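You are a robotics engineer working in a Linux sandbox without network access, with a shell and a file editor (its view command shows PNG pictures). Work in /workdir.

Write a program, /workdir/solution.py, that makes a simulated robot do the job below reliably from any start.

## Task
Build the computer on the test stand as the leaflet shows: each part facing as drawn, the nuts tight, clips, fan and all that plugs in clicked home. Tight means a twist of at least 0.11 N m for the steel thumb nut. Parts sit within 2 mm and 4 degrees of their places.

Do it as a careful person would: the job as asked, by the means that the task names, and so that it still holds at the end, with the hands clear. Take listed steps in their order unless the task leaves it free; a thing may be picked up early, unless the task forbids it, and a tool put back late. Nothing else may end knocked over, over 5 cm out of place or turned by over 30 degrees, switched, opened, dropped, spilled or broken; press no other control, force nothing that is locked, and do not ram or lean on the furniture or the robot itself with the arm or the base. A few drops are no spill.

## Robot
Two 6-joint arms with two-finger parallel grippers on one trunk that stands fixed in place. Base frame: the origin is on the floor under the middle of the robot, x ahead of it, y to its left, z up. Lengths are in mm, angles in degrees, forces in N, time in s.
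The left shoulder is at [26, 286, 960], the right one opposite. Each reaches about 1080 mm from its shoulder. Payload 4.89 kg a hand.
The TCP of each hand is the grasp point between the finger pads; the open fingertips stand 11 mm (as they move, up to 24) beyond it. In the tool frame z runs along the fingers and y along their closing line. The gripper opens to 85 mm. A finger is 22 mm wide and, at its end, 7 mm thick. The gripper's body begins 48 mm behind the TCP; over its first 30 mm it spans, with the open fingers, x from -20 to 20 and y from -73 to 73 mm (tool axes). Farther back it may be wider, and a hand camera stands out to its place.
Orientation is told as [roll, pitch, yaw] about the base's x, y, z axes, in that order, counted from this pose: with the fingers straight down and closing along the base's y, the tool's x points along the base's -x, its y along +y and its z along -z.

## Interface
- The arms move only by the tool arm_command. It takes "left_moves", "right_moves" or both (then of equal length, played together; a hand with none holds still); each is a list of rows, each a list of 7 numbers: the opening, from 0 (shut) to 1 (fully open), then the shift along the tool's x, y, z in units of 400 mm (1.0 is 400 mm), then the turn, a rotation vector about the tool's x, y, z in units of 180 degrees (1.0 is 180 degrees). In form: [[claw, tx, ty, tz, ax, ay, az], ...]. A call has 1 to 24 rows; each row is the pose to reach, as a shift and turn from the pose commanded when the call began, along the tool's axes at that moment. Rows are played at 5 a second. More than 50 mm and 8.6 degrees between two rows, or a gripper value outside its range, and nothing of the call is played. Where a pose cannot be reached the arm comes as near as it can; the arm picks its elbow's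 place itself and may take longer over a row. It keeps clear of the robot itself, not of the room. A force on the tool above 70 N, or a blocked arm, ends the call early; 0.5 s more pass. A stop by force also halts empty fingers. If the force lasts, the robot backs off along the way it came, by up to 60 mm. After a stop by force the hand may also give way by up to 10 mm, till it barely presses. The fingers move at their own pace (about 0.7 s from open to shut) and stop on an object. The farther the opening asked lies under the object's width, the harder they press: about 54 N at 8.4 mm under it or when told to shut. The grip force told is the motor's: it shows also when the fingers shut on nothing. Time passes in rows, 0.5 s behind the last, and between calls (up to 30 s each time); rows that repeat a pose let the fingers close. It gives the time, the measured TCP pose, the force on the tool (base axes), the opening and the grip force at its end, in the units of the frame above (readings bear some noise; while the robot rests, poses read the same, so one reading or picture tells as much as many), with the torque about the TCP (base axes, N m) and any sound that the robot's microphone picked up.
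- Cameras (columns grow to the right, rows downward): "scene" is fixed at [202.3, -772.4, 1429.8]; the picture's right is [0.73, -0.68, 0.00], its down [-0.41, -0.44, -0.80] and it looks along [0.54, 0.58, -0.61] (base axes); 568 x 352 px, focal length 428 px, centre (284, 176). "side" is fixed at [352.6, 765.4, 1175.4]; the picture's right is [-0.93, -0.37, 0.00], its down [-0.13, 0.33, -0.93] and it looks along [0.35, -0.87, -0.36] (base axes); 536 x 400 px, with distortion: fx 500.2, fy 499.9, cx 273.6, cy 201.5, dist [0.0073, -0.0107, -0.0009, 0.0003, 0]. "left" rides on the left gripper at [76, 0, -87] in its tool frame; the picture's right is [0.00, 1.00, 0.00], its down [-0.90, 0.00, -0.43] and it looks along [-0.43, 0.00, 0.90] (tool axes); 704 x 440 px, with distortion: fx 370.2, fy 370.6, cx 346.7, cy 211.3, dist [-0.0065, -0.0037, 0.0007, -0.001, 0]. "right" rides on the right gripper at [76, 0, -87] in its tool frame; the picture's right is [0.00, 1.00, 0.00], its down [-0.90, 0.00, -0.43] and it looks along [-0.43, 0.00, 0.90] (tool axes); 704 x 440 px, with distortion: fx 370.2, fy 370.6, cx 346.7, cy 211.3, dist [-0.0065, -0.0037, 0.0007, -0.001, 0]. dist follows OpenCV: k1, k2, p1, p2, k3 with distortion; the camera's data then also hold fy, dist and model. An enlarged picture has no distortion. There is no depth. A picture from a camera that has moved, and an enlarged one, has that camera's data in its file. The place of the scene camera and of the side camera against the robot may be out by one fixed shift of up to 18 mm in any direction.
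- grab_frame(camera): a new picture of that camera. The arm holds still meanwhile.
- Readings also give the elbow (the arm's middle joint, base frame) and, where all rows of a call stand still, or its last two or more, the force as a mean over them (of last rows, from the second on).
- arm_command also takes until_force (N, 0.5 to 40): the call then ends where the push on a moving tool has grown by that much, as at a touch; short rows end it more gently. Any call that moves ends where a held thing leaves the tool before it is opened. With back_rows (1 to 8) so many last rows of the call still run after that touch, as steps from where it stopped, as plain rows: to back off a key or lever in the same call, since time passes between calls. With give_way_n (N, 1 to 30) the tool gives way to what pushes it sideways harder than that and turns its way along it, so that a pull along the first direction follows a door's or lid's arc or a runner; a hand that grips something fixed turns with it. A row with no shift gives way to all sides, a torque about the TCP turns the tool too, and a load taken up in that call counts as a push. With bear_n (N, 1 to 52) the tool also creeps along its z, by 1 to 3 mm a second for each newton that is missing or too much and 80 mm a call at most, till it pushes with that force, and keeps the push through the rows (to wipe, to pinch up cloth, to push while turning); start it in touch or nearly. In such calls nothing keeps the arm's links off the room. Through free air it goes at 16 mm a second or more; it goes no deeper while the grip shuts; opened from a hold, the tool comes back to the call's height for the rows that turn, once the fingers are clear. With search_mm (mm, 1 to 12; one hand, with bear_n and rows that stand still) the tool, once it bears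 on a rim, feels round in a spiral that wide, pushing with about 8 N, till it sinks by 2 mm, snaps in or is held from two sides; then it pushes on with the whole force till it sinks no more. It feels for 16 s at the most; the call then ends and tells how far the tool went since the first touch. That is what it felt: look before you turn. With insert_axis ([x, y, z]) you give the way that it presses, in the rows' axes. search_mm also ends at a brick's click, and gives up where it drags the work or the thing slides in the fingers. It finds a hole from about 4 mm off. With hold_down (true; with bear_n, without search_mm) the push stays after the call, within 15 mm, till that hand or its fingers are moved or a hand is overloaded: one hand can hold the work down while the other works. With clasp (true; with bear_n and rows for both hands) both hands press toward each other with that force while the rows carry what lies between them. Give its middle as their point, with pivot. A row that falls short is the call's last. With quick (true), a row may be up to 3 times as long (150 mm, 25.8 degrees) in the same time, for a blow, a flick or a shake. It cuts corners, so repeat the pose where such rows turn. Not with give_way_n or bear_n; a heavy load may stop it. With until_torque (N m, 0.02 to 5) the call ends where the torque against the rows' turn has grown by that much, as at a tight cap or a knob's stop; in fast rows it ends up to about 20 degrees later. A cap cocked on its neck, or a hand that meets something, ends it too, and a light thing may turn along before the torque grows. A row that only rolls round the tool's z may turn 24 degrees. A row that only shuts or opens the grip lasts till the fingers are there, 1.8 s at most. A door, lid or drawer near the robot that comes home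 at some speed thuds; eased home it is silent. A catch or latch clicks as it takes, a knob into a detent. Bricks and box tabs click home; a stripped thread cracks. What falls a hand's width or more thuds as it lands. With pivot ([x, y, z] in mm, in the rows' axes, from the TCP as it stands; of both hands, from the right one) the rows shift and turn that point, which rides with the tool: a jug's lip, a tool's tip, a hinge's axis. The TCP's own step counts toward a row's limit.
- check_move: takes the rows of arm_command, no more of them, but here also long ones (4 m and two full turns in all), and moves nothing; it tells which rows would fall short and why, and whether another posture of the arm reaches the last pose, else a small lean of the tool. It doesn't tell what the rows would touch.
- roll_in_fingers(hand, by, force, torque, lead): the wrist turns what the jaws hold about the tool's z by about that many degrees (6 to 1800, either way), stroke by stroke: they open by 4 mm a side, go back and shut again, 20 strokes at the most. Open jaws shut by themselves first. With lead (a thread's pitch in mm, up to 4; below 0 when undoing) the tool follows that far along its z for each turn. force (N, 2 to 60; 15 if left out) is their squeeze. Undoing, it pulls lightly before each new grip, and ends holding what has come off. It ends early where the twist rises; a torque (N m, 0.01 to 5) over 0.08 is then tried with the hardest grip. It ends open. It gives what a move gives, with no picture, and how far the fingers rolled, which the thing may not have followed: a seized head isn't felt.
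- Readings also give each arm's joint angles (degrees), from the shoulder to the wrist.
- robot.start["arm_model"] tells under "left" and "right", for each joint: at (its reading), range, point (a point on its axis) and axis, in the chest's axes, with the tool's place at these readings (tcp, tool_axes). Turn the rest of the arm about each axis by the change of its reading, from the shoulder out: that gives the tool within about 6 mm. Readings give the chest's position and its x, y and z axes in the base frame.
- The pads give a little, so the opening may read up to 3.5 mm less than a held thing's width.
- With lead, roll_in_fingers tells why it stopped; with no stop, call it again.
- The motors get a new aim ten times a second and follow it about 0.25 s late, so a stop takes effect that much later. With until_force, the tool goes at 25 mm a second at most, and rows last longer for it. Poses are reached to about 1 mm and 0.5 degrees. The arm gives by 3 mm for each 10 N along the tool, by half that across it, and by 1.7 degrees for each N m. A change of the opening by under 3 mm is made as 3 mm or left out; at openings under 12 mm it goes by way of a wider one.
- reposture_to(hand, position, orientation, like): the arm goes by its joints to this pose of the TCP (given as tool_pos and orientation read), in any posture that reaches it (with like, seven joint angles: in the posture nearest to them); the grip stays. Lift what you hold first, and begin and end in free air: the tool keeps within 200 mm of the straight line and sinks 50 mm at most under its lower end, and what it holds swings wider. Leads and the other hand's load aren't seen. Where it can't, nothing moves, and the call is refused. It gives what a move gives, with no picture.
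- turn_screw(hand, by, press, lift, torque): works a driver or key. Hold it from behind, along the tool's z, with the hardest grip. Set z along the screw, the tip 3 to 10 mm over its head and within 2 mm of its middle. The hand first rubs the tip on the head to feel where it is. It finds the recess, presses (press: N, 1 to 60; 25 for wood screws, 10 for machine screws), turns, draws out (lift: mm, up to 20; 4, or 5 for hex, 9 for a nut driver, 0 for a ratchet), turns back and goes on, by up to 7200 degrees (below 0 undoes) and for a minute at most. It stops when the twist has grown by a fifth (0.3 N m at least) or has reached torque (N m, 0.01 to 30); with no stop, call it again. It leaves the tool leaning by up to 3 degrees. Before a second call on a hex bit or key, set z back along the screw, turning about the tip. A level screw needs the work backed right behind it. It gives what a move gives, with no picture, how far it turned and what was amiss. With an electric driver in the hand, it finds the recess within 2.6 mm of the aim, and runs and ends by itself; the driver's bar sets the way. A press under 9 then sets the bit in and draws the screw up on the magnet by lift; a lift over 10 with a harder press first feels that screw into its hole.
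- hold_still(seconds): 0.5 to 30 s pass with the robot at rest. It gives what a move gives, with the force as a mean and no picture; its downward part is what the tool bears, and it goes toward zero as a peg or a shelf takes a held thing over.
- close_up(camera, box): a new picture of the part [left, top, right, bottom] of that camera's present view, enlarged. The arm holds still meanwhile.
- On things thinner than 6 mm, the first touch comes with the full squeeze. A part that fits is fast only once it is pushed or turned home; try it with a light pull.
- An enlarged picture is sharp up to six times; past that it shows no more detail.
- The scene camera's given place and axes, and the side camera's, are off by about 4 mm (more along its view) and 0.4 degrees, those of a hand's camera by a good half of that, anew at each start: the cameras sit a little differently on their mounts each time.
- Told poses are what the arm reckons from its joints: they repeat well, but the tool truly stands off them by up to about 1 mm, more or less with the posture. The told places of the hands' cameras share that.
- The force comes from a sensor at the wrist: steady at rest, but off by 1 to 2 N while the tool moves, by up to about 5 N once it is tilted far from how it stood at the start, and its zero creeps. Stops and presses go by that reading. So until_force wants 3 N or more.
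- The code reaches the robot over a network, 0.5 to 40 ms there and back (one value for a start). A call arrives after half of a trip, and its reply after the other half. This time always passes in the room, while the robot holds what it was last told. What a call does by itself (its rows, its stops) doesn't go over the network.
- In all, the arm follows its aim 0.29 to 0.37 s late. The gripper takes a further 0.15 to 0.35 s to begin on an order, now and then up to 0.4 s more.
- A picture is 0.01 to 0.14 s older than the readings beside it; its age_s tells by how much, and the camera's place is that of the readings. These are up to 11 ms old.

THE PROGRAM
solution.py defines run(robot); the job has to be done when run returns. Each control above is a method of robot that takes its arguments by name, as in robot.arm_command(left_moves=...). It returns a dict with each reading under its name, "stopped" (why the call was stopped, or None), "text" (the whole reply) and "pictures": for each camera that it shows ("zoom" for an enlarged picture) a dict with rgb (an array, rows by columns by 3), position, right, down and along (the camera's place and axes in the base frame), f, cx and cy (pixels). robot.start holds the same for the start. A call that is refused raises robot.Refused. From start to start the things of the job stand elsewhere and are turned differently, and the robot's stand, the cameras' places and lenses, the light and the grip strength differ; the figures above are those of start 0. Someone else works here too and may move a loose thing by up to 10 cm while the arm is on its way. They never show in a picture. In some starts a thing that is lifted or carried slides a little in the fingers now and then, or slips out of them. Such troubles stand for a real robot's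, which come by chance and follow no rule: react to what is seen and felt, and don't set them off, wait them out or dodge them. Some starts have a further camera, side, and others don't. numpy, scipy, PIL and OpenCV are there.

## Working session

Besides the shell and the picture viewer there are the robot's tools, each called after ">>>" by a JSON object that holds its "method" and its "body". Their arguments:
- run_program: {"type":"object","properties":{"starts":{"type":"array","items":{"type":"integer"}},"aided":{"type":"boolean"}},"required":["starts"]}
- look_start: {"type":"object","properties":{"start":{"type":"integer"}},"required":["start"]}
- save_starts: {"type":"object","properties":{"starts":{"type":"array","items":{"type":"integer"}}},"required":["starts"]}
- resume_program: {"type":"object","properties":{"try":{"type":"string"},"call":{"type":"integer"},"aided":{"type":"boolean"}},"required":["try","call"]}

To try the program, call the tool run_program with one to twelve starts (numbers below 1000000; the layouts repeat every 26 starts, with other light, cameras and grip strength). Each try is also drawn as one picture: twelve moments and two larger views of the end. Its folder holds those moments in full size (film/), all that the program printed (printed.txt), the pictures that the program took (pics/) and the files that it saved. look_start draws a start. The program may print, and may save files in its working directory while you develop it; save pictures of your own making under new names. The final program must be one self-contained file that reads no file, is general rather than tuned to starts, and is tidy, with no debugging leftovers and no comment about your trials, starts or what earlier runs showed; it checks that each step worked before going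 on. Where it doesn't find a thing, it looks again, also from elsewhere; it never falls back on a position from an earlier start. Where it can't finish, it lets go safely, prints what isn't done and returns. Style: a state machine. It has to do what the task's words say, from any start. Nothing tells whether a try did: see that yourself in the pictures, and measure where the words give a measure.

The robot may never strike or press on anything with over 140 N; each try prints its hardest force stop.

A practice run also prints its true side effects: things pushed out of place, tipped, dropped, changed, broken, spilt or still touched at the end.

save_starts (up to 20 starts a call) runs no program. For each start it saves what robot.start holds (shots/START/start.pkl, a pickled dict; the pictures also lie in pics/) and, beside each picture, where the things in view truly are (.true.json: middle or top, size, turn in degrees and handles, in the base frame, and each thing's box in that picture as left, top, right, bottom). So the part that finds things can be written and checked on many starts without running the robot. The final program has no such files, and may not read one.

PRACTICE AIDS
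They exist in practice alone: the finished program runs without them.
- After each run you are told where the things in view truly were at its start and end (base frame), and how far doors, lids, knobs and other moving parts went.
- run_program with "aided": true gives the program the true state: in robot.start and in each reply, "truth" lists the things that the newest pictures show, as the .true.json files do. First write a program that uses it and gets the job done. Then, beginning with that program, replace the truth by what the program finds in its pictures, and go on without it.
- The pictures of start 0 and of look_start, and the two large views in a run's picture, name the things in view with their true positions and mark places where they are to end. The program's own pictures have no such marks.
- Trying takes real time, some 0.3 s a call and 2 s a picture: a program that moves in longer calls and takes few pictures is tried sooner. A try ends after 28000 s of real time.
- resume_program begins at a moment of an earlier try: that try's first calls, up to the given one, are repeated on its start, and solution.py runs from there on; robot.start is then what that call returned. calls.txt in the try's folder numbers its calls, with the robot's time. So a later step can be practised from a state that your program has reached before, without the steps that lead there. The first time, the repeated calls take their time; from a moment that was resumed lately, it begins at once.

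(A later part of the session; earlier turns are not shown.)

```bash
cd /workdir && cat src/i_scene.py
```

```text
# ----------------------------------------------------------------------------
# The scene: what is where.
# ----------------------------------------------------------------------------

# Boxes in the stand's frame: the benches, the wall, the leaflet's prop, and the neighbours' work on either side.
KEEP_OUT = [((-2000, 2000), (-262, 600), (-740, 0)), ((-2000, 2000), (322, 600), (0, 1200)),
            ((-215, 205), (160, 330), (0, 55)), ((-215, 205), (215, 330), (0, 150)),
            ((-1200, -535), (-230, 330), (0, 55)), ((-1200, -600), (120, 330), (0, 280)),
            ((-1250, -690), (-190, 330), (0, 420)), ((575, 1200), (-330, 100), (0, 45))]
BENCH_AREA = ((-530, 580), (-275, 300))
FREE_BENCH = ((-452, 462), (-240, 280), (0, 0))
SPOT_YAWS = 12
USUAL_BENCH_HEIGHT = 740.0
SURE, LIKELY, POSSIBLE = 0.42, 0.28, 0.2
# The share of its edges that close views confirm of a thing that is really there.
CRISP = 0.46


class Thing:
    """A thing that was found; seat is its place once it is fitted, and stuck tells that no hand got at it."""

    def __init__(self, kind, placed, score=1.0):
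        self.kind, self.pose, self.score = kind, placed, score
        self.seat, self.held, self.exact, self.stuck = None, False, False, False
        self.failed_grasps = []

    @property
    def centre(self):
        return apply(self.pose, self.kind.shape.centre)

    @property
    def body(self):
        return self.kind.shape, self.pose

    @property
    def loose(self):
        return bool(self.kind.grips) and self.seat is None and not self.held

    @property
    def movable(self):
        return self.loose and not self.stuck

    def boxes(self):
        return Boxes.at(self.kind.shape.hull, self.pose)


class Scene:
    """All that is known to be on the bench or in a hand, and the places at which a sighting proved false."""

    def __init__(self, stand):
        self.stand, self.leaflet = Thing(STAND, stand), Thing(LEAFLET, stand @ LEAFLET_BY_STAND)
        self.things = [self.stand, self.leaflet]
        self.false_sightings = []

    @property
    def level(self):
        return self.stand.pose[2, 3]

    def local(self, points):
        return apply(inverse(self.stand.pose), points)

    def of_kind(self, kind):
        return [thing for thing in self.things if thing.kind is kind]

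    def missing(self, kind, score=0.0):
        """How many of a kind are not known with at least that score."""
        return kind.count - sum(thing.score >= score for thing in self.of_kind(kind))

    def near(self, point, gap, but=None):
        """The things, not in a hand, that may come within a gap of a point."""
        return [thing for thing in self.things
                if thing is not but and not thing.held and length(thing.centre - point) < gap + thing.kind.shape.radius]

    def obstacles(self, but=()):
        return Boxes.joined([Boxes.at(KEEP_OUT, self.stand.pose)] + [t.boxes() for t in self.things if t not in but and not t.held])

    def occluders(self, kind, placed, but=None):
        return [thing.body for thing in self.near(apply(placed, kind.shape.centre), kind.shape.radius + 15, but)]

    def plausible(self, kind, placed, but=None):
        """Whether a pose is on the bench or on something, and sunk neither into it nor into another thing."""
        centre = apply(placed, kind.shape.centre)
        lowest = apply(placed, kind.shape.vertices)[:, 2].min() - self.level
        if not (self.on_bench(centre) and -5 < lowest < 85):
            return False
        near = self.near(centre, kind.shape.radius + 10, but)
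        boxes = Boxes.at(kind.shape.hull, placed, 0)
        if lowest > 23 and all(thing is self.leaflet or boxes.gaps(thing.boxes(), 9)[0] >= 9 for thing in near):
            return False
        on_leaflet = apply(inverse(self.leaflet.pose), centre)
        if abs(on_leaflet[0]) < 205 and on_leaflet[2] < 1:
            return False
        points = apply(placed, kind.shape.inside) + 2.5 * EZ * bool(kind.grips)
        rivals = [thing for thing in near if kind in FIXTURES or thing.kind not in FIXTURES + [PEDESTAL]]
        return all(thing.kind.shape.holds(apply(inverse(thing.pose), points)).mean() < 0.15 for thing in rivals)

    def loose_in(self, boxes, but=None):
        """The loose things that reach into boxes, the highest first."""
        return sorted((thing for thing in self.things if thing.movable and thing is not but and thing.boxes().gaps(boxes, 1)[0] < 0),
                      key=lambda thing: -thing.centre[2])

    def lying_on(self, thing):
        """The loose thing that would be lifted along with this one, if any."""
        def overlap(lifted, still):
            return -Boxes.at(lifted.kind.shape.hull, shifted(lifted.pose, EZ * vec(4, 9, 16)[:, None]), 0).gaps(still.boxes(), 1)[0]

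        near = [other for other in self.near(thing.centre, thing.kind.shape.radius, thing) if other.movable]
        return next((other for other in near if overlap(thing, other) > max(1.5, overlap(other, thing) + 0.5)), None)

    def free_spots(self, thing, up, shoulders):
        """Poses, in rounds of SPOT_YAWS, in which a thing can lie with a direction of its own up, and their costs.

        Spots cost more where only one arm reaches them, and near the bench's edge for what may roll.
        """
        attitude = thing.kind.shape.resting(up)
        places, costs = self._places_on_rest(thing) if thing.kind is BOARD else self._free_places(thing, attitude)
        costs += sum(np.maximum(length((places - shoulder)[:, :2]) - 860, 0) / 12 for shoulder in shoulders)
        if thing.kind.turns == ROUND and abs(up[2]) < 0.5:
            costs += np.maximum(FREE_BENCH[1][0] + 50 - self.local(places)[:, 1], 0) / 8
        best = []
        for k in np.argsort(costs)[:np.isfinite(costs).sum()]:
            if len(best) < 50 and np.sum(length(places[best] - places[k]) < 70) < (50 if thing.kind is BOARD else 8):
                best.append(k)
        spots = pose(places[best, None], self.stand.pose[:3, :3] @ yaws(SPOT_YAWS)) @ attitude
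        spots, costs = spots.reshape(-1, 4, 4), np.repeat(costs[best], SPOT_YAWS)
        if thing.kind is BOARD:
            around = [Boxes.at(KEEP_OUT[1:], self.stand.pose)] + [t.boxes() for t in self.things if t.kind not in (BOARD, REST)]
            gaps = Boxes.at(BOARD.shape.hull[:2], spots).gaps(Boxes.joined(around), 6)
            costs += np.where(gaps > 1, 6 / np.maximum(gaps, 1), np.inf)
        return spots, costs

    def _places_on_rest(self, board):
        """Points on the board's rest, which is under where the board has lain unless it was seen, and their costs."""
        middle = next((rest.centre for rest in self.of_kind(REST)), board.centre)
        shifts = np.array([(x, y, 0) for x in range(-45, 46, 15) for y in range(-45, 46, 15)])
        return middle * (1, 1, 0) + (self.level + REST.shape.high[2]) * EZ + shifts, length(shifts) / 25

    def _free_places(self, thing, attitude):
        """Points on the bench, the rack and the block, and their costs by the room that they leave round a thing."""
        radius = length(apply(attitude, thing.kind.shape.vertices)[:, :2]).max()
        places, rooms = [], []
        for ground in [None] + [holder for holder in self.things if holder.kind in (RACK, BLOCK)]:
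            xs, ys, (_, top) = ground.kind.shape.spans[0] if ground else FREE_BENCH
            axes = [np.linspace(low + 0.8 * radius + 6, high - 0.8 * radius - 6, int((high - low) / 15)) for low, high in (xs, ys)]
            grid = apply((ground or self.stand).pose, list(itertools.product(*axes, [top])))
            around = [Boxes.at(KEEP_OUT[1:], self.stand.pose)] + [t.boxes() for t in self.things if t not in (thing, ground)]
            if ground and radius < 20:
                around.append(Boxes.at(ground.kind.shape.spans[1:], ground.pose))
            if not ground or 1.6 * radius + 12 < min(np.ptp(xs), np.ptp(ys)):
                places.append(grid)
                rooms.append(Boxes.at([((0, 0), (0, 0), (-top, 60))], pose(grid)).gaps(Boxes.joined(around), radius + 32) - radius)
        places, rooms = np.concatenate(places), np.concatenate(rooms)
        costs = 80 / np.maximum(rooms, 1) + length(places - self.stand.pose[:3, 3]) / 200 + 20 * (length((places - thing.centre)[:, :2]) < 50)
        return places, np.where(rooms > 3, costs, np.inf)

    def meeting_places(self):
        """Points at which two hands may meet, and their costs: low over the bench and far from its edge is best."""
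        places = np.array(list(itertools.product((-400, -290, -190, 0, 190, 290, 400), (-330, -195, -135, -70), (75, 125, 190))))
        costs = places[:, 2] / 60 + (np.maximum(-places[:, 1] - 110, 0) / 70) ** 2 + (places[:, 0] == 0)
        return apply(self.stand.pose, places), costs

    def covered(self, point, view):
        """Whether a view shows known parts round a point: they hide it, or their colours are what is seen there."""
        pixels, distances = view.project(point + 4.5 * direction(np.arange(0, 360, 60)))
        depth, owner, colour, normal = trace([thing.body for thing in self.near(point, 10) if thing.kind.grips], view, pixels)
        explained = colour_match(view.sample(pixels), expected_features(colour, normal)) > 0.55
        return np.mean((owner >= 0) & (explained | (depth < distances - 3))) > 0.6

    def on_bench(self, points):
        x, y, _ = np.moveaxis(self.local(points), -1, 0)
        return (BENCH_AREA[0][0] < x) & (x < BENCH_AREA[0][1]) & (BENCH_AREA[1][0] < y) & (y < BENCH_AREA[1][1])

    def shows(self, view, points):
        """Which points are on the bench and not hidden from a view by the leaflet."""
        eye, ends = (apply(inverse(self.leaflet.pose), place) for place in (view.position, points))
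        crossing = eye + (ends - eye) * eye[2] / (eye[2] - ends[..., 2:])
        hidden = (eye[2] * ends[..., 2] < 0) & (np.abs(crossing[..., 0]) < 208) & (crossing[..., 1] > 10)
        return self.on_bench(points) & ~hidden

    def _candidates(self, kinds, sights, all_ups):
        """Template matches on the bench and, for what may have fallen, on the mainboard."""
        found = candidates(kinds, sights, all_ups, self.shows)
        for board in self.of_kind(BOARD) * all_ups:
            radius = BOARD.shape.radius
            raised = [(view, apply(board.pose, 2 * EZ), radius) for view, middle, reach in sights if length(middle - board.centre) < reach + radius]
            on_board = candidates([kind for kind in kinds if kind in PARTS[1:]], raised, True,
                                  lambda view, points: np.all(np.abs(apply(inverse(board.pose), points)) < BOARD.shape.high + 5, -1))
            found = {kind: matches + on_board.get(kind, []) for kind, matches in found.items()}
        return found

    def discover(self, sights, kinds, all_ups=False):
        """Look in the sights for the things of these kinds that are not known for sure."""
        views, kinds = [view for view, _, _ in sights], [kind for kind in kinds if self.missing(kind, SURE) > 0]
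        for kind, matches in self._candidates(kinds, sights, all_ups).items():
            wanted, apart = self.missing(kind, SURE), max(0.3 * kind.shape.radius, 9)
            known = [thing.centre for thing in self.of_kind(kind) if thing.score >= SURE and not thing.held]
            known += [place for false_kind, place in self.false_sightings if false_kind is kind]
            found, tried = [thing for thing in self.of_kind(kind) if thing.score < SURE], []
            self.things = [thing for thing in self.things if thing not in found]
            matches.sort(key=lambda match: -match[0] * kind.likelihood(match[1])
                         * (0.4 if self.covered(apply(match[1], kind.shape.centre), match[2]) else 1))
            for _, start, view in matches:
                centre = apply(start, kind.shape.centre)
                sure = [thing.centre for thing in found if thing.score >= SURE]
                if len(sure) >= wanted or len(tried) >= 3 * wanted + (16 if all_ups else 6):
                    break
                if any(length((centre - place)[:2]) < apart for place in known + sure):
                    continue
                if any(shift < 4 and turn < 15 for shift, turn in (distance(start, other) for other in tried)):
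                    continue
                tried.append(start)
                chosen = [view] + best_views([v for v in views if v is not view], centre, 2 + 2 * (kind.cell > 2))
                score, placed = refine(kind, start, chosen, self.occluders(kind, start), 2.5 * kind.cell + 2)
                score *= 0.6 if kind.cell == 1 and self.covered(centre, view) else 1
                if score > POSSIBLE and self.plausible(kind, placed):
                    found.append(Thing(kind, nut_way_round(placed, EZ) if kind is NUT else placed, score))
            for thing in sorted(found, key=lambda thing: -thing.score):
                if self.missing(kind) > 0 and self.plausible(kind, thing.pose):
                    self.things.append(thing)

    def relocate(self, thing, views, least):
        """Fit a loose thing exactly to close views.  Tells whether it is there, with at least that share of its edges."""
        kind, others = thing.kind, self.occluders(thing.kind, thing.pose, thing)

        def fitted(start, reach, thorough):
            score, placed = refine(kind, start, views, others, reach, thorough)
            return score * self.plausible(kind, placed, thing), placed

        best = fitted(thing.pose, 7, True)
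        if best[0] < 0.55:
            ground = thing.centre * (1, 1, 0) + EZ * max(apply(thing.pose, kind.shape.vertices)[:, 2].min(), self.level)
            matches = candidates([kind], [(view, ground, 12 + 0.5 * kind.shape.radius) for view in views], True)[kind]
            starts = [start for _, start, _ in matches[:4]] + [shifted(thing.pose, rise * EZ) for rise in (7, -7)]
            starts += look_alikes(kind, best[1])
            starts += [shifted(best[1], way * (2 + 2 * kind.cell) * axis) for axis in best[1][:3, :3].T for way in (1, -1)]
            starts += [spun(kind, best[1], rot(axis, lean)) for axis in (EX, EY, EZ) for lean in (18, -18) if abs(best[1][2, :3] @ axis) < 0.8]
            tries = [fitted(start, 2.5 * kind.cell + 2, False) for start in starts]
            for _, start in sorted(tries, key=lambda result: -result[0])[:2]:
                best = max(best, fitted(start, 2, True), key=lambda result: result[0])
        score, placed = best
        edges = kind.faint * edge_quality(kind.shape, placed, views, others, budget=200, tolerance=0.5)[0]
        if score < POSSIBLE or edges < least:
            return False
        thing.score, thing.exact = max(score, SURE) if edges >= CRISP else LIKELY, True
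        if kind is NUT:
            placed = nut_way_round(placed, thing.pose[:3, 2] + 0.1 * EZ)
        thing.pose = clip_way_round(placed, views) if kind is CLIP else placed
        return True

    def unstick(self):
        """Something has been taken away, so each thing deserves a new try."""
        for thing in self.things:
            thing.stuck = False

    def nearest_loose(self, thing):
        """The loose thing that lies nearest to a thing, if it is within a hand's width."""
        gaps = {other: other.boxes().gaps(thing.boxes(), 40)[0] for other in self.things if other.movable and other is not thing}
        return min((other for other in gaps if gaps[other] < 40), key=gaps.get, default=None)

    def find_pedestal(self, sights):
        """The processor's pedestal is under it if that lies high with nothing else to bear it; else it shows."""
        for processor in self.of_kind(PROCESSOR):
            under = pose(processor.centre * (1, 1, 0) + self.level * EZ, rot(EZ, heading(processor.pose[:3, 0])))
            if processor.pose[2, 3] > self.level + 8 and self.plausible(PEDESTAL, under, processor):
                self.things.append(Thing(PEDESTAL, under))
        self.discover(sights, [PEDESTAL])

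    def fit_leaflet(self, views):
        start = self.stand.pose @ LEAFLET_BY_STAND
        prior = start, stiffness((15, 5, 0.3), (0.3, 0.2, 2), self.stand.pose)
        self.leaflet.pose = fit_shape(LEAFLET.shape, start, views, 16, prior, budget=100, finest=2).pose


def find_stand(views):
    """The stand's pose in pictures from high above, or None."""
    sights = [(view, view.on_level(view.centre, USUAL_BENCH_HEIGHT), 420) for view in views]
    results = []
    for _, start, view in candidates([STAND], sights)[STAND][:5]:
        chosen = [view] + best_views([v for v in views if v is not view], start[:3, 3], 2)
        placed = fit_shape(STAND.shape, start, chosen, 16, (start, stiffness(30, (0.3, 0.3, 10))), budget=200, finest=3).pose
        results.append((judge(STAND, placed, chosen, ()), placed))
    score, placed = max(results, key=lambda result: result[0], default=(0, None))
    return placed if score > POSSIBLE else None


def bench_gain(views, stand=None):
    """The gains that make the commonest greyish colour, round the stand if that is known, the bench's grey."""
    places = [(x, y, 0) for x in range(-400, 400, 12) for y in range(-240, 110, 12) if x < -135 or y < -125]
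    colours = []
    for view in views:
        pixels = np.mgrid[:view.width:9, :view.height:9].reshape(2, -1).T if stand is None else view.project(apply(stand, places))[0]
        pixels = pixels[view.holds(pixels) & ~view.behind_fingers(pixels)].astype(int)
        colours.append(cv2.blur(view.rgb, (5, 5))[pixels[:, 1], pixels[:, 0]])
    colours = np.concatenate(colours).astype(float)
    colours = colours[::1 + len(colours) // 800]
    features = colour_features(colours) * (0.4, 1, 1)
    alike = length(features[:, None] - features) < 0.05
    greyish = length(features[:, 1:]) < 0.3
    return np.float32(BENCH / np.median(colours[alike[(alike.sum(1) * greyish).argmax()]], axis=0))
```

```bash
cd /workdir && cat src/n_crew.py
```

```text
# ----------------------------------------------------------------------------
# Both arms in the scene: getting about and looking.
# ----------------------------------------------------------------------------

# Changes to a wished view's tilt, azimuth and range, the smallest first.
WISH_CHANGES = sorted(itertools.product((0, 14, -14, 27, 40), (0, 20, -20, 40, -40, 65, -65, 95, -95), (0, 70, 160, 300)),
                      key=lambda change: abs(change[0]) / 14 + abs(change[1]) / 30 + change[2] / 70)
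SURVEY_PLACES = [(x, y) for k, x in enumerate(range(-450, 451, 150)) for y in (-175, -5, 165)[::1 - 2 * (k % 2)]
                 if y < 100 or abs(x) > 160]
SIGHT_RADIUS = 125.0
VIEW_GAP, VIEW_HEIGHT = 18.0, 48.0


def look_for_stand(arms, swings):
    """Draw both arms back and find the stand from high above.  Gives its rough pose, or None."""
    def swing(arm, angle):
        arm.arrive(arm.kinematics.forward(postures_between(arm.kinematics, arm.posture, home_posture(angle))), FULL_OPENING)

    views = []
    for arm in arms:
        swing(arm, HOME_SWING)
    for arm in arms:
        own = []
        for angle in swings:
            swing(arm, angle)
            own.append(arm.look())
        swing(arm, HOME_SWING)
        arm.gain[:] = 1.25 * bench_gain(own)
        views += own
    return find_stand(views)


class Lookout:
    """Moves the arms through free air, one at a time, and finds things with their cameras."""

    def __init__(self, arms, scene):
        self.arms, self.scene, self.planner = arms, scene, Planner(scene, arms)
        self.other = self.planner.other

    def nearest_arm(self, point):
        return min(self.arms, key=lambda arm: length(arm.kinematics.base - point) + 1e4 * bool(arm.grasp))

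    def _in_the_way(self, arm):
        other = self.other(arm)
        return Boxes.joined([self.scene.obstacles(), other.boxes(other.posture, other.opening, other.grasp)])

    def _fly(self, arm, goal, opening):
        rows = find_route(arm, goal, arm.opening if opening is None else opening, self._in_the_way(arm), self.scene.level)
        if rows:
            later = arm.asked if opening is None else opening
            arm.arrive(rows, np.where(np.arange(len(rows)) < len(rows) // 2, min(arm.asked, later), later))
        return bool(rows)

    def park(self, arm):
        """Send an empty hand home."""
        home = arm.kinematics.forward(home_posture())
        if not arm.grasp and distance(arm.aim, home)[0] > 20:
            self._fly(arm, home, FULL_OPENING)

    def travel(self, arm, goal, opening=None):
        """Bring a hand to a pose, with the other arm out of its way."""
        self.park(self.other(arm))
        if not self._fly(arm, goal, opening):
            raise Trouble(f"there is no clear way for the {arm.name} arm")

    def observe(self, arm, point, half, wish, targets=None, but=None):
        """A picture of a point from as near a wished (tilt, azimuth, range) as reach and a clear sight allow, or None."""
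        other = self.other(arm)
        self.park(other)
        eyes = [eye_at(point, *vec(*wish) + change) for change in WISH_CHANGES if wish[0] + change[0] < 72]
        screens = Boxes.joined([other.boxes(other.posture, other.opening)]
                               + [thing.boxes() for thing in self.scene.things if thing is not but and not thing.held])
        obstacles = Boxes.joined([self._in_the_way(arm), Boxes.at([(*BENCH_AREA, (0, VIEW_HEIGHT - VIEW_GAP))], self.scene.stand.pose)])

        @functools.cache
        def hidden(k):
            return np.mean(sight_lines(eyes[k], [point] if targets is None else targets).gaps(screens, 1) < 0)

        def roomy_viewpoints():
            for least, most in ((-1, 0.15), (0.15, 0.6), (0.6, 1)):
                for k, eye in enumerate(eyes):
                    tools = viewpoints(arm, eye, point)[:8] if least < hidden(k) <= most else []
                    if len(tools):
                        yield from tools[arm.boxes(arm.kinematics.solve(tools), FULL_OPENING).gaps(obstacles, VIEW_GAP) >= VIEW_GAP][:2]

        for tool in itertools.islice(roomy_viewpoints(), 10):
            if self._fly(arm, tool, FULL_OPENING):
                return arm.look(point, half)
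        return None

    def calibrate_cameras(self):
        """Find each camera's mount and colour balance, and with them the exact poses of stand and leaflet."""
        stand, found = self.scene.stand, []
        for arm in self.arms:
            self.park(self.other(arm))
            pad_views = []
            for opening in (70, 25):
                arm.set_opening(opening)
                pad_views.append(arm.look(apply(arm.pose, 5 * EZ), max(22, 0.42 * opening)))
            middle = stand.pose[:3, 3] + 10 * EZ
            toward = heading(arm.kinematics.base - middle)
            views = [self.observe(arm, middle, None, (32, toward + turn, 300), but=stand) for turn in (-65, 0, 65)]
            views = [view for view in views if view]
            if not views:
                raise Trouble(f"the {arm.name} camera cannot get a view of the stand")
            arm.gain[:] = bench_gain(views, stand.pose)
            for view in views:
                view.gain = arm.gain
            rough = fit_shape(STAND.shape, stand.pose, views, 30, finest=4).pose
            found.append((calibrate(arm, pad_views, views, rough, (8, 5, 3, 2, 1.2, 0.8)), views))
        ranges = [np.mean([length(view.position - middle) for view in views]) for _, views in found]
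        mean = blend(found[0][0], found[1][0], ranges[0] ** 4 / (ranges[0] ** 4 + ranges[1] ** 4))
        stand.pose = pose(mean[:3, 3], rot(EZ, heading(mean[:3, 0])))
        self.scene.fit_leaflet(found[0][1] + found[1][1])

    def sweep(self, places, tilt, turn, range_mm):
        """Pictures of places, from a side that is turned from the robot's, as sights for Scene.discover."""
        sights = []
        for place in sorted(places, key=lambda place: self.nearest_arm(place).name):
            arm = self.nearest_arm(place)
            view = self.observe(arm, place, None, (tilt, heading(arm.kinematics.base - place) + turn, range_mm), [place + 45 * EZ])
            if view:
                sights.append((view, place, SIGHT_RADIUS * range_mm / 255))
        return sights

    def survey(self, tilt, turn, shift):
        """Sights of the whole bench."""
        return self.sweep(apply(self.scene.stand.pose, [(x + shift, y, 6) for x, y in SURVEY_PLACES]), tilt, turn, 255)

    def close_views(self, thing):
        """Two enlarged pictures of a thing; a lying clip is seen from one of its ends."""
        arm, shape = self.nearest_arm(thing.centre), thing.kind.shape
        toward = arm.kinematics.base - thing.centre
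        tilt, azimuth, apart = 28, heading(toward), 55
        if thing.kind is CLIP and abs(thing.pose[2, 2]) < 0.7:
            tilt, azimuth, apart = 45, heading(thing.pose[:3, 2] * np.sign(thing.pose[:3, 2] @ toward)), 28
        corners = apply(thing.pose, shape.corners)
        targets = 0.8 * corners[np.argsort(corners[:, 2])[4:]] + 0.2 * thing.centre + 3 * EZ
        views = [self.observe(arm, thing.centre, shape.radius + 30, (tilt, azimuth + turn, 190 + 0.6 * shape.radius), targets, thing)
                 for turn in (-apart, apart)]
        return [view for view in views if view]

    def locate(self, thing, least):
        """Find a loose thing exactly, and those of its near neighbours that show well.  Tells whether it is there."""
        views = self.close_views(thing)
        if not views or not self.scene.relocate(thing, views, least):
            return False
        for other in self.scene.near(thing.centre, thing.kind.shape.radius + 15, thing):
            if other.loose and not other.exact and other.boxes().gaps(thing.boxes(), 22)[0] < 22 and len(best_views(views, other.centre)) > 1:
                self.scene.relocate(other, views, 0.6)
        return True

    def register(self, view, base, point, held=()):
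        """Correct a view's place by the stand or the board as it shows round a point.  Gives the correction."""
        radius = 75 if base.kind is BOARD else 200
        others = list(held) + [thing.body for thing in self.scene.near(point, radius, base) if thing.kind.grips]
        seen = fit_shape(base.kind.shape, base.pose, [view], 3, (base.pose, stiffness(1.5, 0.4)), others, (point, radius)).pose
        correction = base.pose @ inverse(seen)
        view.camera, view.blockers = correction @ view.camera, [(shape, correction @ placed) for shape, placed in view.blockers]
        return correction
```

```bash
cd /workdir && cat src/o_hands.py
```

```text
# ----------------------------------------------------------------------------
# Handling: picking up, laying down, passing over, fitting, pressing and tightening.
# ----------------------------------------------------------------------------

TOUCH, DRAG, WIGGLE = 4.0, 7.0, 1.3
THREAD_START = 4.3
THREAD_TURN = 2150.0
NUT_OPENING = NUT_WIDTH + 5
SNUG, TIGHT = 0.12, 0.2
FIRM_PUSHES = (22, 30, 37, 43, 48, 53, 58)


class Push:
    """A hand that bears down on a point of a part, on its way to a goal."""

    def __init__(self, arm, goal, point):
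        self.arm, self.goal, self.point = arm, goal, point
        self.snaps, self.centre = arm.snaps, vec(0, 0, 0)

    @property
    def clicked(self):
        return self.arm.snaps > self.snaps

    @property
    def height(self):
        return self.arm.pose[2, 3] - self.goal[2, 3]

    def _aim(self, force):
        offset = self.centre + self.height * EZ
        return self.arm.bearing(shifted(self.goal, offset), self.point + offset, -force * EZ)

    def bear(self, forces, low, wiggle=0.0):
        """Push with growing forces, each for as long as the part sinks, till a click or till it is low enough."""
        ring = wiggle * direction(np.arange(0, 360, 45))
        for force in forces:
            before = np.inf
            while low < self.height < before - 1.2 and not self.clicked:
                before, aim = self.height, self._aim(force)
                if self.arm.play([aim, *shifted(aim, ring[:8 * bool(wiggle)]), aim, aim]) and not self.clicked:
                    raise Trouble("the push was stopped")

    def seek(self, headings):
        """Slide the part outward along headings, under a light push, till it sinks.  Tells whether it is in a hole."""
        start, held = self.height, 0
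        for angle in headings:
            aim = self._aim(7)
            self.arm.follow([aim] * 2)
            self.arm.play(shifted(aim, direction(angle) * vec(1, 2, 3, 4, 4)[:, None]), until_force=8)
            place = (self.arm.pose[:3, 3] - self.goal[:3, 3]) * (1, 1, 0)
            if self.height < start - 0.9 or self.clicked:
                self.centre = place
                return True
            held += length(place - self.centre) < 1.6
            if held == 4:
                return True
        return False

    def ease(self):
        self.arm.follow([self._aim(0.5)] * 2)


class Twist:
    """A hand that turns a nut on its stud.  The arm gives to the nut in each grip, which shows better where the stud is."""

    def __init__(self, arm, tool, centre):
        self.arm, self.tool, self.centre, self.seen = arm, tool, centre, centre
        self.step = 22.5 if angle_between(tool[:3, 2], -EZ) < 0.1 else 7.5

    def _arc(self, start, end, step):
        angles = np.linspace(start, end, math.ceil(abs(end - start) / step) + 1)
        return [turned(self.tool, EZ, -angle, self.centre) for angle in angles]

    def _follow_the_nut(self):
        closing = self.arm.pose[:3, 1] * (1, 1, 0)
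        offset = self.centre + 0.7 * closing * ((self.arm.pose[:3, 3] - self.centre) @ closing) - self.seen
        centre = self.seen + offset * min(1.0, 1.5 / max(length(offset), 0.1))
        self.tool, self.centre = shifted(self.tool, centre - self.centre), centre

    def stroke(self, angle, firmly):
        """Go back, grip and turn.  Tells whether the nut withstood; one that does may also push light fingers aside."""
        arm = self.arm
        back = [arm.aim] + self._arc((heading(self.tool[:3, 1]) - heading(arm.aim[:3, 1]) + 45) % 360 - 45, 0, self.step)
        arm.follow(back + [self.tool] * 3, [NUT_OPENING] * (len(back) + 1) + [0 if firmly else NUT_WIDTH - 3.5] * 2)
        if not arm.grips(NUT_WIDTH - 1):
            raise Trouble("the nut is not on its stud")
        self._follow_the_nut()
        if max(distance(arm.pose, arm.aim)) > 2:
            arm.aim = arm.pose
        arc = self._arc(0, angle, 3 if firmly else self.step)
        stop = arm.play(arc, until_torque=TIGHT if firmly else SNUG) or ""
        pushed_aside = "left the tool" in stop or min(distance(arm.pose, np.array(arc))[0]) > 2.5
        if not pushed_aside:
            self._follow_the_nut()
        return "torque" in stop or (pushed_aside and not firmly)


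class Crew(Lookout):
    """Handles the parts.  Each skill checks its outcome and raises Trouble where that is wrong."""

    @property
    def holder(self):
        return next((arm for arm in self.arms if arm.grasp), None)

    def widest(self, tool, grasp, margins=(14, 10, 7)):
        """The widest useful opening for which there is room round a grasp and on the way to it."""
        tools = backed(tool, vec(0, 8, 18, 30)[:, None])
        obstacles = Boxes.joined([self.scene.obstacles([grasp.thing]), Boxes.at(grasp.thing.kind.shape.hull, tool @ grasp.hold)])
        openings = np.minimum(grasp.width + vec(*margins), FULL_OPENING)
        roomy = (opening for opening in openings if Boxes.at(finger_spans(opening), tools, 0).gaps(obstacles, 1)[0] > 0.8
                 and Boxes.at(body_spans(opening), tools, 0).gaps(self.scene.obstacles([grasp.thing]), 3)[0] > 2)
        return next(roomy, min(grasp.width + 4.5, FULL_OPENING))

    def _close_in(self, arm, tool, grasp, deeper=0.0):
        """Feel the way from before a thing to its grasp, or a little deeper, and shut the fingers; they draw back if that fails."""
        opening = arm.asked
        arm.settle(backed(tool, APPROACH - 10))
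        short = 0.0
        if arm.feel(shifted(tool, -deeper * EZ), 6):
            short = (tool[:3, 3] - arm.pose[:3, 3]) @ tool[:3, 2]
            arm.follow([backed(arm.pose, 0.8)] * 2)
        if short < 2.5:
            arm.set_opening(0)
            if arm.grips(grasp.width, grasp.exact):
                return
        arm.let_go(opening)
        raise Trouble("the fingers met something on their way" if short >= 2.5 else "the fingers did not shut on the part as planned")

    def pick(self, way):
        arm, grasp, thing = way.arm, way.grasp, way.grasp.thing
        kind, placed = thing.kind, way.tool @ grasp.hold
        trust, deeper = 0.7 ** len(thing.failed_grasps), min(1.3 * len(thing.failed_grasps), 2.6)
        thing.failed_grasps.append(way.tool)
        self.travel(arm, backed(way.tool, APPROACH), self.widest(way.tool, grasp))
        views, others = [arm.look(thing.centre, kind.shape.radius + 14)], self.scene.occluders(kind, placed, thing)
        fit = fit_shape(kind.shape, placed, views, 2.5, (placed, stiffness(0.8, 0.8)), others)
        if fit.count > 25 and judge(kind, fit.pose, views, others) < 0.45 * trust * min(thing.score, 0.8):
            raise Trouble(f"the {kind.name} is no longer where it was")
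        self._close_in(arm, fit.pose @ inverse(grasp.hold), grasp, deeper)
        arm.grasp, thing.held, thing.pose = grasp, True, fit.pose
        arm.draw_back(EZ, LIFT)
        if not arm.grips(grasp.width, grasp.exact):
            raise Trouble(f"the {kind.name} did not come along")
        thing.failed_grasps.pop()

    def nudge(self, way, thing):
        """Set shut fingertips down behind a thing or on it, and move it over what it lies on."""
        arm, ahead = way.arm, unit(way.shift)
        thing.failed_grasps.append(way.tool)
        self.travel(arm, backed(way.tool, 25), 0)
        arm.settle(backed(way.tool, 22))
        if arm.feel(backed(way.tool, -6 if way.on_top else -0.5), TOUCH, 3):
            tips = apply(arm.pose, fingertip_reach(0) * EZ)
            arm.follow([arm.bearing(arm.pose, tips, -DRAG * EZ) if way.on_top else shifted(arm.pose, EZ)] * 2)
        start = arm.pose[:3, 3]
        arm.feel(shifted(arm.aim, way.shift), 12 + DRAG * way.on_top)
        thing.pose, thing.exact = shifted(thing.pose, max((arm.pose[:3, 3] - start) @ ahead - 4, 0) * ahead), False
        arm.draw_back(EZ if way.on_top else -ahead, 4)
        arm.draw_back(-arm.aim[:3, 2], 25)

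    def still_holds(self, arm):
        """Whether a hand has its thing; the opening tells, but for thin things, which have to be seen."""
        grasp, kind = arm.grasp, arm.grasp.thing.kind
        if arm.opening > 1.5 or grasp.width > 5:
            return arm.opening > 1.5
        views = [arm.look(apply(arm.held_pose, kind.shape.centre), kind.shape.radius + 10)]
        return self._fit_held(arm.pose, grasp, views, ())[0] > POSSIBLE

    def put_down(self, way):
        arm, thing = way.arm, way.grasp.thing
        self.travel(arm, shifted(way.tool, 18 * EZ))
        if arm.feel(shifted(way.tool, -8 * EZ), TOUCH):
            arm.follow([shifted(arm.pose, 0.7 * EZ)] * 2)
        thing.failed_grasps = []
        arm.let_go(self.widest(arm.pose, way.grasp))

    def lay_off(self, arm):
        """Get rid of a held thing: on a free spot, or else gently on whatever is under it."""
        try:
            way = self.planner.way_down(arm, arm.grasp, arm.grasp.thing.pose)
            if way:
                self.put_down(way)
        finally:
            if arm.grasp:
                arm.feel(shifted(arm.aim, (self.scene.level - arm.aim[2, 3]) * EZ), TOUCH)
                arm.let_go(min(arm.opening + 12, FULL_OPENING))

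    @staticmethod
    def _fit_held(tool, grasp, views, others):
        """Fit a held thing to views, nearby first and then as if it had slid.  Gives (score, pose)."""
        kind, start = grasp.thing.kind, tool @ grasp.hold
        results = []
        for reach, shift, turn in ((3, (1.5, 0.5, 1.5), (1.5, 3, 1.5)), (10, (6, 0.7, 6), (3, 12, 3))):
            placed = fit_shape(kind.shape, start, views, reach, (start, stiffness(shift, turn, tool)), others, budget=350).pose
            results.append((judge(kind, placed, views, others) * (0.93 if results else 1), placed))
            if results[0][0] > 0.7:
                break
        return max(results, key=lambda result: result[0])

    def pass_over(self, way):
        """Bring a held thing to a meeting place, where the other hand takes it."""
        taker, giver, thing = way.arm, self.other(way.arm), way.grasp.thing
        shape, giving = thing.kind.shape, giver.grasp
        self.travel(giver, way.tool @ way.grasp.hold @ inverse(giving.hold))
        self.travel(taker, backed(way.tool, APPROACH + 10), self.widest(way.tool, way.grasp))
        views = [arm.look(apply(giver.held_pose, shape.centre), shape.radius + 14) for arm in (taker, giver)]
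        views[0].blockers += giver.hand()
        score, placed = self._fit_held(giver.pose, giving, views, ())
        if score < POSSIBLE:
            raise Trouble(f"the {thing.kind.name} is not in the hand as it should be")
        shift, turn = distance(placed, giver.held_pose)
        giving.hold = inverse(giver.pose) @ placed
        if shift > 5 or turn > 7:
            raise Trouble(f"the {thing.kind.name} has slid in the fingers")
        placed = fit_shape(shape, placed, views[:1], 2, (placed, stiffness(0.8, 0.5))).pose
        self._close_in(taker, placed @ inverse(way.grasp.hold), way.grasp)
        giver.grasp, taker.grasp = None, way.grasp
        giver.let_go(self.widest(giver.pose, giving))
        if not taker.grips(way.grasp.width):
            raise Trouble(f"the {thing.kind.name} was lost between the hands")

    def _measure(self, arm, base, seat):
        """See a held part over its seat with both cameras and correct its hold.  Gives the seat as this arm reckons it."""
        grasp, kind, watcher = arm.grasp, arm.grasp.thing.kind, self.other(arm)
        point = (seat[:3, 3] + apply(arm.held_pose, kind.shape.centre)) / 2
        half = max(48, 0.9 * kind.shape.radius)
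        views = [arm.look(point, half)]
        held = [(kind.shape, arm.held_pose)]
        targets = np.vstack([apply(arm.held_pose, kind.shape.corners[::2] * 0.8), seat[:3, 3] + kind.entry * EZ])
        own_side, near_side = heading(views[0].position - point), heading(watcher.kinematics.base - point)
        sides = sorted((own_side + 90, own_side - 90), key=lambda side: abs(wrap(side - near_side)))
        for side in [near_side - 40, near_side + 40] if kind is BOARD else [near_side + np.clip(wrap(sides[0] - near_side), -50, 50)]:
            view = self.observe(watcher, point, half, (52, side, 200 + kind.shape.radius), targets)
            if view:
                view.blockers += arm.hand()
                views.append(view)
        self.park(watcher)
        corrections = [self.register(view, base, seat[:3, 3], held) for view in views]
        tool, others = corrections[0] @ arm.pose, self.scene.occluders(kind, arm.held_pose)
        score, placed = self._fit_held(tool, grasp, views, others)
        if score < POSSIBLE:
            raise Trouble(f"the {kind.name} is not in the hand as it should be")
        rivals = [(judge(kind, rival, views, others), rival) for rival in look_alikes(kind, placed)]
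        placed = max([(1.2 * score, placed)] + rivals, key=lambda result: result[0])[1]
        grasp.hold = inverse(tool) @ placed
        return inverse(corrections[0]) @ seat

    def insert(self, way, base):
        """Bring a held part into its seat and let it go.  Tells whether it clicked."""
        arm, grasp, kind = way.arm, way.grasp, way.grasp.thing.kind
        self.travel(arm, shifted(way.tool, (kind.entry + HOVER + 6) * EZ))
        expected, seat = grasp.hold, way.tool @ grasp.hold
        seat = self._measure(arm, base, seat)
        shift, turn = distance(expected, grasp.hold)
        if turn > 12 or ((shift > 2.5 or turn > 4) and not self.planner.way_in(arm, grasp, seat)):
            raise Trouble(f"the {kind.name} has slid in the fingers")
        if kind.turns == ROUND:
            seat = pose(seat[:3, 3], rot_between(arm.held_pose[:3, 2], seat[:3, 2]) @ arm.held_pose[:3, :3])
        goal = shifted(seat, THREAD_START * (kind is NUT) * EZ) @ inverse(grasp.hold)
        arm.settle(shifted(seat @ inverse(grasp.hold), (kind.entry + 3) * EZ))
        push, low = Push(arm, goal, seat[:3, 3]), -3 if kind.clicks else 0.7
        arm.feel(shifted(goal, -4 * EZ), TOUCH, 3)
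        push.bear((9, 14), low, WIGGLE)
        found = push.clicked or push.height < (2.6 if kind.clicks else 1.4)
        if not found and push.seek(heading(seat[:3, 0]) + vec(0, 180, 90, 270, 45, 225, 135, 315)):
            push.bear((9, 14, 20, 26) if kind is MEMORY else (9, 14), max(low, 5.0 * (kind is MEMORY)), WIGGLE)
            found = push.height < (6.7 if kind is MEMORY else 5.8 if kind.clicks else 2.2)
        if kind.clicks and (found or push.height < 5.4):
            push.bear(FIRM_PUSHES, max(push.height - 7, low))
        if kind is NUT and found:
            push.bear((9,), -THREAD_START / 2)
        push.ease()
        if kind is NUT and push.height < -THREAD_START / 2:
            grasp.hold, grasp.thing.pose = (spun(NUT, placed, rot(EY, 180)) for placed in (grasp.hold, arm.held_pose))
            raise Trouble("the nut slides over the thread, so it is upside down")
        if not (found or push.clicked):
            raise Trouble(f"the {kind.name} stands {push.height:.1f} mm over its seat")
        arm.let_go(self.widest(arm.pose, grasp, (10, 7)))
        return push.clicked

    def seat_error(self, thing, base, arm=None):
        """How a part stands off its seat: (sideways, height, turn); seen from where an arm is, or else from two sides."""
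        kind, seat = thing.kind, thing.pose
        views = [arm.look(thing.centre, max(48, 0.9 * kind.shape.radius))] if arm else self.close_views(thing)
        for view in views:
            self.register(view, base, seat[:3, 3])
        others = self.scene.occluders(kind, seat, thing)
        prior = seat, stiffness((0.5, 0.5, 3) if arm else 3, (2, 2, 1.5) if arm else 5)
        placed = fit_shape(kind.shape, seat, views, 5, prior, others).pose
        return kind.offset(placed, seat) if judge(kind, placed, views, others) >= 0.3 else (np.inf, np.inf, np.inf)

    def _come_over(self, arm, tool, opening, thing, base):
        """Bring a hand over a fitted part.  Gives what has to be done to poses there for this arm's reckoning."""
        self.travel(arm, shifted(tool, 14 * EZ), opening)
        return inverse(self.register(arm.look(thing.centre, 55), base, thing.pose[:3, 3]))

    def press(self, thing, base):
        """Press a part home with shut fingertips.  Tells whether it clicked."""
        way = self.planner.way_to_press(thing)
        if not way:
            raise Trouble(f"no fingertip gets at the {thing.kind.name}")
        arm = way.arm
        correction = self._come_over(arm, way.tool, 0, thing, base)
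        goal = correction @ way.tool
        arm.settle(shifted(goal, 11 * EZ))
        push = Push(arm, goal, apply(correction @ thing.pose, EZ * thing.kind.shape.high[2]))
        if arm.feel(shifted(goal, -5 * EZ), TOUCH, 3):
            push.bear((15, 27, 38, 47, 55) if thing.kind.clicks else (10,), -3)
            push.ease()
        arm.draw_back(EZ, 20)
        return push.clicked

    def tighten(self, nut, base):
        """Turn a nut down its stud, stroke by stroke, until it withstands a firm twist.  Gives the way that did it."""
        cost, tool, stroke, arm = min(((*self.planner.strokes(arm, nut), arm) for arm in self.arms), key=lambda arc: arc[0])
        if not np.isfinite(cost):
            raise Trouble("no hand can turn the nut")
        centre = apply(self._come_over(arm, tool, NUT_OPENING, nut, base), nut.pose[:3, 3])
        tool = shifted(tool, centre - nut.pose[:3, 3])
        twist = Twist(arm, tool, centre)
        arm.settle(shifted(tool, 14 * EZ))
        try:
            if arm.feel(tool, 6) and arm.pose[2, 3] > tool[2, 3] + 2.5:
                raise Trouble("the fingers met something beside the nut")
            total = withstood = 0
            while withstood < 3:
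                firmly = withstood > 0 or total > 1.25 * THREAD_TURN
                angle = min(stroke, 60) if firmly else stroke
                withstood = withstood + 1 if twist.stroke(angle, firmly) else 0
                total += angle
                if total > 2.5 * THREAD_TURN:
                    raise Trouble("the nut does not get tight")
            return Way(cost, arm, tool, None)
        finally:
            arm.aim = arm.pose
            arm.let_go(NUT_OPENING)
```

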